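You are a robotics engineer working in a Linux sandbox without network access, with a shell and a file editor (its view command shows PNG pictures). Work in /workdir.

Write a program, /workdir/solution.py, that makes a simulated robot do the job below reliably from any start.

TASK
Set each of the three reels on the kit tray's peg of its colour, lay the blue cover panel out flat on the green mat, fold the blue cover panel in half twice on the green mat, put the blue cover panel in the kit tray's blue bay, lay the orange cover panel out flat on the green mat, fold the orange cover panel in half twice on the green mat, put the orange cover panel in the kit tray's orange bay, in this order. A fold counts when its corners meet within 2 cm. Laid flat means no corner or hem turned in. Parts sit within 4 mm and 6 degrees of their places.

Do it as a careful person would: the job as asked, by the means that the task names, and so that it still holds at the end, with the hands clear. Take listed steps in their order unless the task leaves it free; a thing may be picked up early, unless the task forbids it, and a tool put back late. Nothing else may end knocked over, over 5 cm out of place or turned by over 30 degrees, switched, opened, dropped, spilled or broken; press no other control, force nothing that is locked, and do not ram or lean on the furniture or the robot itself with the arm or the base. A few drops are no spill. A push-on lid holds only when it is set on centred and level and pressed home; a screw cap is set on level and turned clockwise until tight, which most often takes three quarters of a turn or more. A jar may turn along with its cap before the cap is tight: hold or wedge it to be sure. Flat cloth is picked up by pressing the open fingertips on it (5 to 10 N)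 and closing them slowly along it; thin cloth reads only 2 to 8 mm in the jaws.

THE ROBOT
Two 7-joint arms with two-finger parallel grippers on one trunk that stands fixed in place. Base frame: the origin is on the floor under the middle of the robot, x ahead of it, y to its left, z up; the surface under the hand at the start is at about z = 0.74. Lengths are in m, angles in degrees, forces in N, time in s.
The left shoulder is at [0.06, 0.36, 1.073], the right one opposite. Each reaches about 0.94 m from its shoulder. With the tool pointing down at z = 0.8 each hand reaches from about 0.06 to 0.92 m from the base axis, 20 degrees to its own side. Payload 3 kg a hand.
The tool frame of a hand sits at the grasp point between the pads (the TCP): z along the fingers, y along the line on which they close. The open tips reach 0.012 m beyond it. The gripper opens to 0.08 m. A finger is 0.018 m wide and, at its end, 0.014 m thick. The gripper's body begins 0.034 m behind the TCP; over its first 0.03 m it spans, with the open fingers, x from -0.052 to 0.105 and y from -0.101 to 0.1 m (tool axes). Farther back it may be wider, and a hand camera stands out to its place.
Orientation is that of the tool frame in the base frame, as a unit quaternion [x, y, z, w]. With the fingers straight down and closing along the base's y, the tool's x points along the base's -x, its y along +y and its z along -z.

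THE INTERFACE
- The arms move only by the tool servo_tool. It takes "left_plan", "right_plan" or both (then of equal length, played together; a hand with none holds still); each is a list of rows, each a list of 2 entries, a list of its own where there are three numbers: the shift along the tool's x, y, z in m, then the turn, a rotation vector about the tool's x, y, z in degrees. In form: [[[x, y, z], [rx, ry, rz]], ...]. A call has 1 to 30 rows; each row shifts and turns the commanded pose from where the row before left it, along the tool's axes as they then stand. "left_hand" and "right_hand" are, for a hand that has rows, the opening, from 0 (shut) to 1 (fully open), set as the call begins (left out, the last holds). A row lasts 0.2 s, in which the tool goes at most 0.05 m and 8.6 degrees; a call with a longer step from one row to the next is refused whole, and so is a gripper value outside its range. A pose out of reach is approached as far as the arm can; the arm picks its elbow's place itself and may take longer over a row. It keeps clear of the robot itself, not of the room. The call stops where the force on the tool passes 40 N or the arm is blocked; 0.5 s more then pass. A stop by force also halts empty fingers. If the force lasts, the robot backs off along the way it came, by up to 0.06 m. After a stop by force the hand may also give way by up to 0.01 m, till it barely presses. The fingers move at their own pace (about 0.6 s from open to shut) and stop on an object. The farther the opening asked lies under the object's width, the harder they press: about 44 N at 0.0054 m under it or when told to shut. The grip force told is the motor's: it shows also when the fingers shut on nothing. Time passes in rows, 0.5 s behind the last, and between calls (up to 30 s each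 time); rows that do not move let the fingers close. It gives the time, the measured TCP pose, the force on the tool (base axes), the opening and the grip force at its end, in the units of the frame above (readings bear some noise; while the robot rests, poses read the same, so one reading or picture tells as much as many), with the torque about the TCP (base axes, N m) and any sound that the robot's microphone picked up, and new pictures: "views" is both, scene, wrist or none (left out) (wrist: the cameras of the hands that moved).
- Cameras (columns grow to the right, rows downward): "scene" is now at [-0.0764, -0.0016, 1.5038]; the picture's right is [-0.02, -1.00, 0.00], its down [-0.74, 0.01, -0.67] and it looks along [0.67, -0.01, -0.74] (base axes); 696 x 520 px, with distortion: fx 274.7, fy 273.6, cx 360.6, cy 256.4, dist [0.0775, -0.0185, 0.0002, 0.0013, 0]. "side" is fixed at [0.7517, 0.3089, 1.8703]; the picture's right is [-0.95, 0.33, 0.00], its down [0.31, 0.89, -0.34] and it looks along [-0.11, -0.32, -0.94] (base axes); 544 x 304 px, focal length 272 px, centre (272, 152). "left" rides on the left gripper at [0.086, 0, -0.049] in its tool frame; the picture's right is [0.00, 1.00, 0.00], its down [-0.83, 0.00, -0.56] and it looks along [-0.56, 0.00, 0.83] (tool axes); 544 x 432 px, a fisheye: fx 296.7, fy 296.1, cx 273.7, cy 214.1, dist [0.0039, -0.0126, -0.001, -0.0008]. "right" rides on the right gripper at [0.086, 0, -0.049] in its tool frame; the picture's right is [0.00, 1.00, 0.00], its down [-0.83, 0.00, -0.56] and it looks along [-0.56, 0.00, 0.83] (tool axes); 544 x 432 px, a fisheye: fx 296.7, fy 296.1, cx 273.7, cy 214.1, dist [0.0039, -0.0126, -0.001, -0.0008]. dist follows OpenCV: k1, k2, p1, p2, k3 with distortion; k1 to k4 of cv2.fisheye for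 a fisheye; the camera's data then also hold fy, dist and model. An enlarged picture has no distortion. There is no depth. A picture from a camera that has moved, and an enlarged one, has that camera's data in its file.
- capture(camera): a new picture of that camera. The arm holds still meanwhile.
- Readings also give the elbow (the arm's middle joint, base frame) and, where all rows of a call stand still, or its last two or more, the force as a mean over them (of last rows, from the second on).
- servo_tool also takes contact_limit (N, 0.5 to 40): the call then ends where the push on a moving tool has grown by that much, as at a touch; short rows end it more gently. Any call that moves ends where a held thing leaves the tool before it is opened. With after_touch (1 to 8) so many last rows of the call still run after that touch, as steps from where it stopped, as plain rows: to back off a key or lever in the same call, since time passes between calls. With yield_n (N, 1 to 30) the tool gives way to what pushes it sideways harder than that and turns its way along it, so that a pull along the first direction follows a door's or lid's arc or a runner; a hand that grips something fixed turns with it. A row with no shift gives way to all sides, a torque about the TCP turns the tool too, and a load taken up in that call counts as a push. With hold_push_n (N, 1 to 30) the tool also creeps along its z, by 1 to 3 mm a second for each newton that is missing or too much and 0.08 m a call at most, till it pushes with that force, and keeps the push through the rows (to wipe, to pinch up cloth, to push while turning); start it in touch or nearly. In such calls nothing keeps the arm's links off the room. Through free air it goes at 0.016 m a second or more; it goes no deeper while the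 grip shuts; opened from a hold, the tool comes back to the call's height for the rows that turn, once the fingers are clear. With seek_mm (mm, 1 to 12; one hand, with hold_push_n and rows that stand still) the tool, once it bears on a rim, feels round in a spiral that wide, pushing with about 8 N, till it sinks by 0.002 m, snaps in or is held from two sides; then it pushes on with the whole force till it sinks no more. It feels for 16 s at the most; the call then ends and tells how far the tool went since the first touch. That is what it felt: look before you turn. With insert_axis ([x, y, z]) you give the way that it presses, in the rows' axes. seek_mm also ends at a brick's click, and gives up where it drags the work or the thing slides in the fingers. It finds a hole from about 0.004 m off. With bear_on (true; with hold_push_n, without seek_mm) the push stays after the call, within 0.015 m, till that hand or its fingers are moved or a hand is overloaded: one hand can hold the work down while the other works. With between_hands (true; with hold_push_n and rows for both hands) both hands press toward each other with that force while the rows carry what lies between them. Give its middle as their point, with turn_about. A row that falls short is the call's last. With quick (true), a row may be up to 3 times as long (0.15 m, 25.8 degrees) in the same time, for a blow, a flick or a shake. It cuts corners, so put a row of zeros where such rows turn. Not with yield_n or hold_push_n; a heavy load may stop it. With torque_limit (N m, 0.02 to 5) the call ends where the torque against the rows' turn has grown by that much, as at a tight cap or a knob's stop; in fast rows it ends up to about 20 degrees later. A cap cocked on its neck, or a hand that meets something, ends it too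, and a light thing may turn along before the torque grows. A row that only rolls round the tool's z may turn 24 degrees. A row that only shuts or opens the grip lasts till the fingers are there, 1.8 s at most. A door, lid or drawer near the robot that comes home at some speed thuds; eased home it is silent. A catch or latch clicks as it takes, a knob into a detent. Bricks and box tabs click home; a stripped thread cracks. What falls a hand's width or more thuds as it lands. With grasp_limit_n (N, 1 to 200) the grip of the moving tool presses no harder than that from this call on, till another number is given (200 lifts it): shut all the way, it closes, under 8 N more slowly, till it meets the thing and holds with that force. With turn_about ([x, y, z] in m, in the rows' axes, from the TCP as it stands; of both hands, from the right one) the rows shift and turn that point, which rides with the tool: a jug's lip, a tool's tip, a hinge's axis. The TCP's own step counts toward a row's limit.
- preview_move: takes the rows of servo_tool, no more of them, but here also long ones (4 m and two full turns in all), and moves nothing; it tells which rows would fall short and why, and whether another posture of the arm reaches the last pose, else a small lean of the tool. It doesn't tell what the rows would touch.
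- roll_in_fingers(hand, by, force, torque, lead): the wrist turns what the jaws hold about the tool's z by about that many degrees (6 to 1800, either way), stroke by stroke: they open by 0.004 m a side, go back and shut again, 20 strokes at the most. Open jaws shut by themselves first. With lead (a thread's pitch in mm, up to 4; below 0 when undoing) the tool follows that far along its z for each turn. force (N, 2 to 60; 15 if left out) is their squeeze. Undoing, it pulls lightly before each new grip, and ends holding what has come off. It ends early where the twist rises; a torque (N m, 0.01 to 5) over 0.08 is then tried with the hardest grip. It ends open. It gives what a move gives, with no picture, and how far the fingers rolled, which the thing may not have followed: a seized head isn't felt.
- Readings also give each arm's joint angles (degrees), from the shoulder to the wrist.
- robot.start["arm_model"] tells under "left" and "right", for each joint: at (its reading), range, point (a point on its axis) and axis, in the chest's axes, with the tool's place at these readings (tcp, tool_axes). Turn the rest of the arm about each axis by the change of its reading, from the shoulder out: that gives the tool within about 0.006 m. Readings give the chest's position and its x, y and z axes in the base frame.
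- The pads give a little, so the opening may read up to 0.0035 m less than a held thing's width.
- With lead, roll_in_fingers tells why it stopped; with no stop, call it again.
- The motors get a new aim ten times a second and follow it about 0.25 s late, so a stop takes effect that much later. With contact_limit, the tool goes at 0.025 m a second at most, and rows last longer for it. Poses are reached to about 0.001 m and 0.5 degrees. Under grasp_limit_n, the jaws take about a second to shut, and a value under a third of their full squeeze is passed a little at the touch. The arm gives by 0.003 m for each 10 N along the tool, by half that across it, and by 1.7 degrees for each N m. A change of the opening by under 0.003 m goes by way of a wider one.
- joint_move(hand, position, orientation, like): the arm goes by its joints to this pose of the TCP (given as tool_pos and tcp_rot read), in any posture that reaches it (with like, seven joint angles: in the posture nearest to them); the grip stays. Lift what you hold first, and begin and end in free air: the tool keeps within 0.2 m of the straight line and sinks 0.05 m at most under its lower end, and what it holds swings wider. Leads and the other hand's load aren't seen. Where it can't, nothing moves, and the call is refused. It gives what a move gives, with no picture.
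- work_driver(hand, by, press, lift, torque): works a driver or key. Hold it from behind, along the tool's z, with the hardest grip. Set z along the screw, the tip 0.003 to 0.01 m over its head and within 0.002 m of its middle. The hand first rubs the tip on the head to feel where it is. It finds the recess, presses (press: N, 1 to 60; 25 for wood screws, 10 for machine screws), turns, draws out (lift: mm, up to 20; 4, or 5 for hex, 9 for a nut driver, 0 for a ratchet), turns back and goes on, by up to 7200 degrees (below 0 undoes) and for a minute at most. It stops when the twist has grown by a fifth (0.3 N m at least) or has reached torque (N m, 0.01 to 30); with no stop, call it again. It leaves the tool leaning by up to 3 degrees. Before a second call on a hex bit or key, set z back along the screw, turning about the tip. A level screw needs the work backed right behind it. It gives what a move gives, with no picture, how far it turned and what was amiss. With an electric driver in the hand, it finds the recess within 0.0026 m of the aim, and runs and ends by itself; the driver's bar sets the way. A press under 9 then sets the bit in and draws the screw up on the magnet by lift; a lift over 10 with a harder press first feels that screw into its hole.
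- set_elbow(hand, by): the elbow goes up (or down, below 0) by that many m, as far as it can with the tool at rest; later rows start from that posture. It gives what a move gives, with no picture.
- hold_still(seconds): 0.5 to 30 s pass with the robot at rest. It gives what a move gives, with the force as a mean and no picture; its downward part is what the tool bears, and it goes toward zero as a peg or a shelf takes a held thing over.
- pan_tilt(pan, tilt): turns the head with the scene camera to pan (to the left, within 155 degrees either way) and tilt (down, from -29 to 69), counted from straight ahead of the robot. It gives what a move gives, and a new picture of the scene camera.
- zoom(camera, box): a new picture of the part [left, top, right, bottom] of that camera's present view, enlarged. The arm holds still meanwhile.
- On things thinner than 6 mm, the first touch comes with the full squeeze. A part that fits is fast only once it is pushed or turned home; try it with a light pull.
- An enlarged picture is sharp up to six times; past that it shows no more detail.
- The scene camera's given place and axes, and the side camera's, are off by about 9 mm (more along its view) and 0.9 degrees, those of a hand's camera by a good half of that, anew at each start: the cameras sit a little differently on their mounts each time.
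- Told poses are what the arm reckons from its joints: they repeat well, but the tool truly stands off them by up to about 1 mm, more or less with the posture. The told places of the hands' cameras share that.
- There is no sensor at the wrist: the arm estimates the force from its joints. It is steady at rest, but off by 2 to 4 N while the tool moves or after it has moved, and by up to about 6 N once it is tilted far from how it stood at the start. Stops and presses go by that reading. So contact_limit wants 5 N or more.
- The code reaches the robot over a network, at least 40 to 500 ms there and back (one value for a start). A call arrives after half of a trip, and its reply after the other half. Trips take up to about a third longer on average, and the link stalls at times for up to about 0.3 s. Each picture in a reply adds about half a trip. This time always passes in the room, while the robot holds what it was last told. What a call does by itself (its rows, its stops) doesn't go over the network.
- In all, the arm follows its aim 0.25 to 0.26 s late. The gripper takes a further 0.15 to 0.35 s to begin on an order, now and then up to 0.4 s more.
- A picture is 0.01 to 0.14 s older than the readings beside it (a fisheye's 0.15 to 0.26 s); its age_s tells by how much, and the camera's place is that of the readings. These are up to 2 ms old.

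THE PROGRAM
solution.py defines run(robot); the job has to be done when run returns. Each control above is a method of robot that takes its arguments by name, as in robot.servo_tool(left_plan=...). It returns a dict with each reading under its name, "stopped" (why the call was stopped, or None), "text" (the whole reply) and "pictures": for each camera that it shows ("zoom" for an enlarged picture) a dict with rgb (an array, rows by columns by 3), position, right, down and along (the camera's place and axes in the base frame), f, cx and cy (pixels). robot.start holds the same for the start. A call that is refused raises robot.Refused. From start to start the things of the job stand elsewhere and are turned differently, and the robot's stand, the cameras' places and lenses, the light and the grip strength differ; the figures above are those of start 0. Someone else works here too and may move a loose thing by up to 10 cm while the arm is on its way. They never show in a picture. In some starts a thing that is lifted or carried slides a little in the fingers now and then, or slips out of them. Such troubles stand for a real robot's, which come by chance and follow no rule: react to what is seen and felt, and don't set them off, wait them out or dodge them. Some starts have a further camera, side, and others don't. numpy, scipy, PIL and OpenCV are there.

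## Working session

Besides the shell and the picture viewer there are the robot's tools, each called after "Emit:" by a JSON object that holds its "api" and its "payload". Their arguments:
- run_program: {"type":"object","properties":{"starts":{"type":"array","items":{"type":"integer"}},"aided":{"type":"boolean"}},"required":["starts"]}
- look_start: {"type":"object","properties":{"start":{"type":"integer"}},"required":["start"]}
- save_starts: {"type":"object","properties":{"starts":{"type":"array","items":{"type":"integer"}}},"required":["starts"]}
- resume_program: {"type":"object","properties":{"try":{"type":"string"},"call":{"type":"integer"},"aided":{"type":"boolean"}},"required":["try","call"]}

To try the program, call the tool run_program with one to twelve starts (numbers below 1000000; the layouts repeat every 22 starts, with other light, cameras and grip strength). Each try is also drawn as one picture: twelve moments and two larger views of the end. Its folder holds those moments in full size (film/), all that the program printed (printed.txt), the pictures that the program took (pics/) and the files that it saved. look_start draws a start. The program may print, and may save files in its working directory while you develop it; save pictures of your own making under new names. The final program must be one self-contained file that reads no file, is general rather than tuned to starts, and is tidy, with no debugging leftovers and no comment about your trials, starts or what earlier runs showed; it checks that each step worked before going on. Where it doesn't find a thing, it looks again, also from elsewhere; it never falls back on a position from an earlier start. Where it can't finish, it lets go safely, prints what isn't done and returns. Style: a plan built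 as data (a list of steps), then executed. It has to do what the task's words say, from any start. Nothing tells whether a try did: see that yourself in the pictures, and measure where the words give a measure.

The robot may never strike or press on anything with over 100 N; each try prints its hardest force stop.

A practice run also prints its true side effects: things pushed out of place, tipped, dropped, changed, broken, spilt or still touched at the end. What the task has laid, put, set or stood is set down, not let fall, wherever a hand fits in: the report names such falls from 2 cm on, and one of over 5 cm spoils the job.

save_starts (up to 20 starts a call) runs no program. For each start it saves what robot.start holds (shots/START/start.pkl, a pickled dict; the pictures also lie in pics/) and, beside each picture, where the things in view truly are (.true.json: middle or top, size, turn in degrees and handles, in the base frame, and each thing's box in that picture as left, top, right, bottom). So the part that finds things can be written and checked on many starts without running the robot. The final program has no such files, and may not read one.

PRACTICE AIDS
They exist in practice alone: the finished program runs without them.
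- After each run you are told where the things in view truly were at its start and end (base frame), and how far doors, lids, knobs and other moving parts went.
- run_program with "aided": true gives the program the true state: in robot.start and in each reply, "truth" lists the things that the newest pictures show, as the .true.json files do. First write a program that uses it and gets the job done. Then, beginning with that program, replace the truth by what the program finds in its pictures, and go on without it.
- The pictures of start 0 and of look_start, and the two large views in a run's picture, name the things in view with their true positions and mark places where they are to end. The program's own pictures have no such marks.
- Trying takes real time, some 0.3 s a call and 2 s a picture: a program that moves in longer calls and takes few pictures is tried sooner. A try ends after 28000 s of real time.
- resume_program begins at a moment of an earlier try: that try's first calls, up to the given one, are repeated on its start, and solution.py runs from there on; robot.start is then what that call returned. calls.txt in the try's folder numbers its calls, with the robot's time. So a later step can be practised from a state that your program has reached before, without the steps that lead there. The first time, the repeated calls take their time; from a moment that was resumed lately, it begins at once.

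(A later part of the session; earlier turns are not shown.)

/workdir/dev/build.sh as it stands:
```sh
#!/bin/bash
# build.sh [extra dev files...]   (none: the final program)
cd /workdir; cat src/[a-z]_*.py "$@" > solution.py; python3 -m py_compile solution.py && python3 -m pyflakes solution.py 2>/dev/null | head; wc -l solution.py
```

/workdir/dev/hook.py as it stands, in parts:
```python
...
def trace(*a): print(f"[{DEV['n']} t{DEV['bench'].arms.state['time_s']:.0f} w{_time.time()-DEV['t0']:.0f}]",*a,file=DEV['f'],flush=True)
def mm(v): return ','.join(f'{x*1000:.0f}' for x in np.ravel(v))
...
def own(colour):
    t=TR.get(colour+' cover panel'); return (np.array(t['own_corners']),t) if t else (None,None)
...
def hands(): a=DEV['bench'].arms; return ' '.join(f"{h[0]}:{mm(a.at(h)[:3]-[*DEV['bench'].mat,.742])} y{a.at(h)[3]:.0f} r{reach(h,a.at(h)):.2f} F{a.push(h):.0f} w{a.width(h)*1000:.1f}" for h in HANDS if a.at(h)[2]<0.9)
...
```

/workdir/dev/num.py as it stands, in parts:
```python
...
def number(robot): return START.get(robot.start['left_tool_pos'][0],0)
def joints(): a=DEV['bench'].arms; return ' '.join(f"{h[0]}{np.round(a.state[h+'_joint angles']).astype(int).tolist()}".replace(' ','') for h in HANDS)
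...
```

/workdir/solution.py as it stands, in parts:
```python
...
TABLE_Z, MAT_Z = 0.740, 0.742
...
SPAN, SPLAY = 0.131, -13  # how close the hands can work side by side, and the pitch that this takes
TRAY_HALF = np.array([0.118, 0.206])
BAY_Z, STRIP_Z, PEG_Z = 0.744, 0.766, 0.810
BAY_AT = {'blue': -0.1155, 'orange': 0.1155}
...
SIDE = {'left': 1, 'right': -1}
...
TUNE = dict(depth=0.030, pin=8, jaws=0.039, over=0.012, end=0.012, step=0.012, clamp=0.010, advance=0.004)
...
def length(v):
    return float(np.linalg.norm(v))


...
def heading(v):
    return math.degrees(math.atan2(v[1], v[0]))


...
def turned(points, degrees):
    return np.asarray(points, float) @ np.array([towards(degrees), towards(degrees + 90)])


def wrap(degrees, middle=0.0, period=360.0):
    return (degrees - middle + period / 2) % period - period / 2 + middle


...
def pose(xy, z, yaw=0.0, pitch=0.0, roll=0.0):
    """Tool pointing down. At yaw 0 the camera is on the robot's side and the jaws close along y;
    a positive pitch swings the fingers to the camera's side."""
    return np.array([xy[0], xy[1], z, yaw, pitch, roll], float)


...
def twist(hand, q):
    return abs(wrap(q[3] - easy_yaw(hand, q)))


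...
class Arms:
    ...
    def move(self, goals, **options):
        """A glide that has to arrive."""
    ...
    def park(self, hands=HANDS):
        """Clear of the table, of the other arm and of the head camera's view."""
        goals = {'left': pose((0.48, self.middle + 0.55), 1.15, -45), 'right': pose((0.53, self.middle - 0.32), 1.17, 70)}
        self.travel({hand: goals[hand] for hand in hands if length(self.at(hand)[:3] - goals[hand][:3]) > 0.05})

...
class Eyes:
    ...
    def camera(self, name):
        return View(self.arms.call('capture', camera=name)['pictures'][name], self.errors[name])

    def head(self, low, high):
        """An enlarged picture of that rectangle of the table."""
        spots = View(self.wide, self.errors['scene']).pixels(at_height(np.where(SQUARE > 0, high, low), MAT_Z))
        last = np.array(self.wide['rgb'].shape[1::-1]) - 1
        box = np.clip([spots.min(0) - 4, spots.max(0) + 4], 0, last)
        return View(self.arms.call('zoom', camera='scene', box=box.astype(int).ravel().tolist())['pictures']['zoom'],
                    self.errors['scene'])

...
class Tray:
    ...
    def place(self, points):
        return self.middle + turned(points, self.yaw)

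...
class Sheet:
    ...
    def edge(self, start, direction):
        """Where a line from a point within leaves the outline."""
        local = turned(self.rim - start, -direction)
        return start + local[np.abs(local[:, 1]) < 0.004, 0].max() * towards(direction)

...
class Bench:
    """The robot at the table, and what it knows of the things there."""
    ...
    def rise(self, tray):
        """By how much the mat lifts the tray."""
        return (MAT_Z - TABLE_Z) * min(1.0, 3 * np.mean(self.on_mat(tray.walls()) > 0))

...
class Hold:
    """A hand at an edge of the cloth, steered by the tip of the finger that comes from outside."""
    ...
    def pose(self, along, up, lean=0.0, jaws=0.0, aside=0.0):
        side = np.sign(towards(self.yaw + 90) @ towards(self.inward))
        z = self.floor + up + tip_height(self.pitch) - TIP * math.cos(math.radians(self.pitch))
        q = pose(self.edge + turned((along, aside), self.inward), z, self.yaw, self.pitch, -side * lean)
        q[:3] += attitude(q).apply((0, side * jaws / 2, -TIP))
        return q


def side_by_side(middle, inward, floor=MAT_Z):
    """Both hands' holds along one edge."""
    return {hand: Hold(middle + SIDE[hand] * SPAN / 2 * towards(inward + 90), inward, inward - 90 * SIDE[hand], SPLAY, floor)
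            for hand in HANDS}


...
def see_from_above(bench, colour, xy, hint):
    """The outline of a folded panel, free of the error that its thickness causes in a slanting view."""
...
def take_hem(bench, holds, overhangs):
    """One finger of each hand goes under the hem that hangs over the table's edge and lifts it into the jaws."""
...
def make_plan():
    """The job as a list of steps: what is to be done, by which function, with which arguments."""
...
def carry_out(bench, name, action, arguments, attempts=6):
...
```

```bash
cd /workdir; cp -r src dev/src_v8
cat > dev/z3.py <<'E'


def tell(*a): trace('>>',*a)
def corners(o,yaw):
    C,t=own(DEV['colour']); C=C[[2,3,0,1]] if DEV['colour']=='orange' else C
    D=np.linalg.norm(C[:,None]-C[None],axis=2).max()
    return (f'M{D*1000:.0f} ' if D<.15 else '')+' '.join(mm([*turned(c[:2]-o[:2],-yaw),c[2]-.742]) for c in C)+f" top{t['top_z']*1000-742:.0f} open{t['lies_open']}"
def snap(tag,o,yaw,cam='scene'):
    DEV['bench'].eyes.camera(cam); tell(tag,corners(o,yaw))
def fold_again(bench, colour):
    arms, sheet, rim, skew = bench.arms, bench.cloth, bench.table[0, 0], TUNE['skew']
    near, far = sheet.corners[:2]
    holds = side_by_side(np.array([rim, near[1] + 0.021 + SPAN / 2]), 0, TABLE_Z)
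    take_hem(bench, holds, {hand: rim - sheet.edge(hold.edge + (0.05, 0), 180)[0] for hand, hold in holds.items()})
    spots = {hand: turned(hold.edge - near, -heading(far - near)) for hand, hold in holds.items()}
    corner = np.array([rim - TUNE['out'], bench.handy - (0.086 if skew == 0 else 0.02)])
    backs = {hand: Hold(corner + turned((0, spot[1]), skew), skew + 180, skew - 90 * SIDE[hand], SPLAY, TABLE_Z) for hand, spot in spots.items()}
    free = {hand: (length(far - near) - spot[0]) / 0.268 for hand, spot in spots.items()}
    tell('spots', mm(list(spots.values())), mm(length(far - near)))

    def lay(*stages, **options):
        arms.move({hand: [hold.pose(-u * free[hand], up * free[hand], lean) for u, up, lean in stages] for hand, hold in backs.items()}, rest=1, **options)

    def land(*stages, **options):
        arms.move({hand: [hold.pose(-u - spots[hand][0] - TUNE['end'], up, lean) for u, up, lean in stages] for hand, hold in backs.items()}, rest=1, **options)

    arms.move({hand: [hold.pose(*s) for s in ((0.03, 0.04, 15), (0.08, 0.10, 5), (0.13, 0.19, 0), (0.17, 0.29, -10))] for hand, hold in holds.items()}, step=0.025)
    lay((0.05, 0.29, 15), (-0.015, 0.28, 15), step=0.02, turn=5)
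    snap('hang', corner, skew); tell(joints())
    lay((-0.005, 0.24, 15), (0.05, 0.205, 15), (0.115, 0.163, 15), (0.17, 0.121, 15), (0.21, 0.082, 15), (0.24, 0.05, 15), step=0.02)
    snap('flat', corner, skew); tell(joints())
    lay((0.19, 0.085, 5), (0.14, 0.124, 0), step=0.015)
    land((0.078, 0.084, -5), (0.025, 0.036, -12), step=0.015)
    land((0.008, 0.017, -16), (0, 0.011, -18), step=0.012)
    snap('landed', corner, skew, 'right'); tell(joints())
    land((0, 0.011, -18), jaws=0.008)
    land((-0.004, 0.015, -12), (-0.018, 0.028, -5), step=0.008, jaws=0.035)
    bench.picked.clear()
    land((-0.018, 0.06, 0), (0.1, 0.13, 0))
    bench.cloth = see_from_above(bench, colour, corner + turned((0.07, 0.085), skew), skew)
    tell('fold2', corners(corner, skew), 'seen', mm(turned(bench.cloth.corners[0] - corner, -skew)), f'{bench.cloth.yaw:.0f}', mm(bench.cloth.size))
def stow(bench, colour):
    arms, packet, rim, tray = bench.arms, bench.cloth, bench.table[0, 0], bench.tray
    side = np.sign(BAY_AT[colour]); inward = wrap(tray.yaw - 90 * side)
    corner = tray.place((0, side * (TRAY_HALF[1] - 0.003))) + turned((0.024, -0.080), inward)
    tip = packet.corners[0]
    if TUNE['skew']:
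        tip = packet.rim[packet.rim[:, 0] < packet.rim[:, 0].min() + 0.003].mean(0) - (0.0015, 0)
        holds = {'right': Hold(np.array([rim, tip[1]]), 0, 90, 0, TABLE_Z)}; over = {'right': rim - tip[0]}; long = 0.225
        arms.park(['left'])
    else:
        holds = side_by_side(np.array([rim, tip[1] + 0.021 + SPAN / 2]), 0, TABLE_Z); long = 0.145
        over = {hand: rim - packet.edge(hold.edge + (0.05, 0), 180)[0] for hand, hold in holds.items()}
    take_hem(bench, holds, over); snap('clamped', tip, 0, 'right'); tell('w', hands(), mm(list(over.values())))
    turn = inward - packet.yaw
    drops = {hand: Hold(corner + turned(hold.edge - tip, turn), turn + 180, turn + hold.yaw, hold.pitch, BAY_Z + bench.rise(tray)) for hand, hold in holds.items()}
    for drop in drops.values():
        if twist('right', drop.pose(0, 0)) > 140 and len(drops) == 1: drop.yaw += 180; tell('cannot')
    f = long - 0.025

    def put(*stages, **options):
        arms.move({hand: [hold.pose(-u, up, lean) for u, up, lean in stages] for hand, hold in drops.items()}, rest=1, **options)

    arms.move({hand: [hold.pose(*s) for s in ((0.03, 0.04, 15), (0.35 * f, 0.55 * f, 5), (0.7 * f, f + 0.03, 0), (0.7 * f, f + 0.09, 0))] for hand, hold in holds.items()}, step=0.025)
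    put((f, f + 0.09, 0), step=0.025, turn=6)
    snap('carried', corner, inward)
    put((f + 0.005, f + 0.02, 0), (0.95 * f, 0.92 * f, -5), (0.62 * f, 0.76 * f, -10), (0.36 * f, 0.54 * f, -15), (0.16 * f, 0.29 * f, -18), (0.016, 0.025, -18), (0.007, 0.012, -18), step=0.015)
    snap('laid', corner, inward, 'right')
    put((0.007, 0.012, -18), jaws=0.010)
    put((0.003, 0.018, -12), (-0.008, 0.032, -5), step=0.008, jaws=0.022)
    bench.picked.clear()
    put((-0.008, 0.07, 0))
    bench.stowed.add(colour)
    bench.cloth = see_from_above(bench, colour, tray.place((0, BAY_AT[colour])), inward)
    tell('stowed', corners(corner, inward), 'seen', mm(turned(bench.cloth.middle - tray.place((0, BAY_AT[colour])), -inward)), f'{bench.cloth.yaw - inward:.0f}', mm(bench.cloth.size))
def run(robot):
    bench=Bench(robot); N=DEV['N']=number(robot); DEV['colour']='blue'
    TUNE.update(skew=0 if N in (8,11,13) else -48,out=0.018 if N in (8,11,13) else 0.022,end=0.010); tell('VARIANT',TUNE['skew'])
    for name,action,args in make_plan()[:10]:
        if action is draw_tray_near and TUNE['skew']: continue
        if not carry_out(bench,name,action,args,1 if action in(fold_again,stow) else 3) and 'reel' not in name: break
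    bench.arms.park(); bench.eyes.head(*bench.table)
E
dev/build.sh dev/hook.py dev/num.py dev/z3.py; python -c "import ast;ast.parse(open('solution.py').read())"
```

```text
1501 solution.py
```

```bash
cd /workdir && wc -l src/* dev/z3.py && cat dev/z3.py
```

```text
  266 src/a_base.py
  165 src/b_eyes.py
  163 src/c_find.py
   87 src/d_bench.py
  163 src/e_reels.py
  142 src/f_tray.py
  297 src/g_cloth.py
   37 src/z_plan.py
   82 dev/z3.py
 1402 total


def tell(*a): trace('>>',*a)
def corners(o,yaw):
    C,t=own(DEV['colour']); C=C[[2,3,0,1]] if DEV['colour']=='orange' else C
    D=np.linalg.norm(C[:,None]-C[None],axis=2).max()
    return (f'M{D*1000:.0f} ' if D<.15 else '')+' '.join(mm([*turned(c[:2]-o[:2],-yaw),c[2]-.742]) for c in C)+f" top{t['top_z']*1000-742:.0f} open{t['lies_open']}"
def snap(tag,o,yaw,cam='scene'):
    DEV['bench'].eyes.camera(cam); tell(tag,corners(o,yaw))
def fold_again(bench, colour):
    arms, sheet, rim, skew = bench.arms, bench.cloth, bench.table[0, 0], TUNE['skew']
    near, far = sheet.corners[:2]
    holds = side_by_side(np.array([rim, near[1] + 0.021 + SPAN / 2]), 0, TABLE_Z)
    take_hem(bench, holds, {hand: rim - sheet.edge(hold.edge + (0.05, 0), 180)[0] for hand, hold in holds.items()})
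    spots = {hand: turned(hold.edge - near, -heading(far - near)) for hand, hold in holds.items()}
    corner = np.array([rim - TUNE['out'], bench.handy - (0.086 if skew == 0 else 0.02)])
    backs = {hand: Hold(corner + turned((0, spot[1]), skew), skew + 180, skew - 90 * SIDE[hand], SPLAY, TABLE_Z) for hand, spot in spots.items()}
    free = {hand: (length(far - near) - spot[0]) / 0.268 for hand, spot in spots.items()}
    tell('spots', mm(list(spots.values())), mm(length(far - near)))

    def lay(*stages, **options):
        arms.move({hand: [hold.pose(-u * free[hand], up * free[hand], lean) for u, up, lean in stages] for hand, hold in backs.items()}, rest=1, **options)

    def land(*stages, **options):
        arms.move({hand: [hold.pose(-u - spots[hand][0] - TUNE['end'], up, lean) for u, up, lean in stages] for hand, hold in backs.items()}, rest=1, **options)

    arms.move({hand: [hold.pose(*s) for s in ((0.03, 0.04, 15), (0.08, 0.10, 5), (0.13, 0.19, 0), (0.17, 0.29, -10))] for hand, hold in holds.items()}, step=0.025)
    lay((0.05, 0.29, 15), (-0.015, 0.28, 15), step=0.02, turn=5)
    snap('hang', corner, skew); tell(joints())
    lay((-0.005, 0.24, 15), (0.05, 0.205, 15), (0.115, 0.163, 15), (0.17, 0.121, 15), (0.21, 0.082, 15), (0.24, 0.05, 15), step=0.02)
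    snap('flat', corner, skew); tell(joints())
    lay((0.19, 0.085, 5), (0.14, 0.124, 0), step=0.015)
    land((0.078, 0.084, -5), (0.025, 0.036, -12), step=0.015)
    land((0.008, 0.017, -16), (0, 0.011, -18), step=0.012)
    snap('landed', corner, skew, 'right'); tell(joints())
    land((0, 0.011, -18), jaws=0.008)
    land((-0.004, 0.015, -12), (-0.018, 0.028, -5), step=0.008, jaws=0.035)
    bench.picked.clear()
    land((-0.018, 0.06, 0), (0.1, 0.13, 0))
    bench.cloth = see_from_above(bench, colour, corner + turned((0.07, 0.085), skew), skew)
    tell('fold2', corners(corner, skew), 'seen', mm(turned(bench.cloth.corners[0] - corner, -skew)), f'{bench.cloth.yaw:.0f}', mm(bench.cloth.size))
def stow(bench, colour):
    arms, packet, rim, tray = bench.arms, bench.cloth, bench.table[0, 0], bench.tray
    side = np.sign(BAY_AT[colour]); inward = wrap(tray.yaw - 90 * side)
    corner = tray.place((0, side * (TRAY_HALF[1] - 0.003))) + turned((0.024, -0.080), inward)
    tip = packet.corners[0]
    if TUNE['skew']:
        tip = packet.rim[packet.rim[:, 0] < packet.rim[:, 0].min() + 0.003].mean(0) - (0.0015, 0)
        holds = {'right': Hold(np.array([rim, tip[1]]), 0, 90, 0, TABLE_Z)}; over = {'right': rim - tip[0]}; long = 0.225
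        arms.park(['left'])
    else:
        holds = side_by_side(np.array([rim, tip[1] + 0.021 + SPAN / 2]), 0, TABLE_Z); long = 0.145
        over = {hand: rim - packet.edge(hold.edge + (0.05, 0), 180)[0] for hand, hold in holds.items()}
    take_hem(bench, holds, over); snap('clamped', tip, 0, 'right'); tell('w', hands(), mm(list(over.values())))
    turn = inward - packet.yaw
    drops = {hand: Hold(corner + turned(hold.edge - tip, turn), turn + 180, turn + hold.yaw, hold.pitch, BAY_Z + bench.rise(tray)) for hand, hold in holds.items()}
    for drop in drops.values():
        if twist('right', drop.pose(0, 0)) > 140 and len(drops) == 1: drop.yaw += 180; tell('cannot')
    f = long - 0.025

    def put(*stages, **options):
        arms.move({hand: [hold.pose(-u, up, lean) for u, up, lean in stages] for hand, hold in drops.items()}, rest=1, **options)

    arms.move({hand: [hold.pose(*s) for s in ((0.03, 0.04, 15), (0.35 * f, 0.55 * f, 5), (0.7 * f, f + 0.03, 0), (0.7 * f, f + 0.09, 0))] for hand, hold in holds.items()}, step=0.025)
    put((f, f + 0.09, 0), step=0.025, turn=6)
    snap('carried', corner, inward)
    put((f + 0.005, f + 0.02, 0), (0.95 * f, 0.92 * f, -5), (0.62 * f, 0.76 * f, -10), (0.36 * f, 0.54 * f, -15), (0.16 * f, 0.29 * f, -18), (0.016, 0.025, -18), (0.007, 0.012, -18), step=0.015)
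    snap('laid', corner, inward, 'right')
    put((0.007, 0.012, -18), jaws=0.010)
    put((0.003, 0.018, -12), (-0.008, 0.032, -5), step=0.008, jaws=0.022)
    bench.picked.clear()
    put((-0.008, 0.07, 0))
    bench.stowed.add(colour)
    bench.cloth = see_from_above(bench, colour, tray.place((0, BAY_AT[colour])), inward)
    tell('stowed', corners(corner, inward), 'seen', mm(turned(bench.cloth.middle - tray.place((0, BAY_AT[colour])), -inward)), f'{bench.cloth.yaw - inward:.0f}', mm(bench.cloth.size))
def run(robot):
    bench=Bench(robot); N=DEV['N']=number(robot); DEV['colour']='blue'
    TUNE.update(skew=0 if N in (8,11,13) else -48,out=0.018 if N in (8,11,13) else 0.022,end=0.010); tell('VARIANT',TUNE['skew'])
    for name,action,args in make_plan()[:10]:
        if action is draw_tray_near and TUNE['skew']: continue
        if not carry_out(bench,name,action,args,1 if action in(fold_again,stow) else 3) and 'reel' not in name: break
    bench.arms.park(); bench.eyes.head(*bench.table)
```

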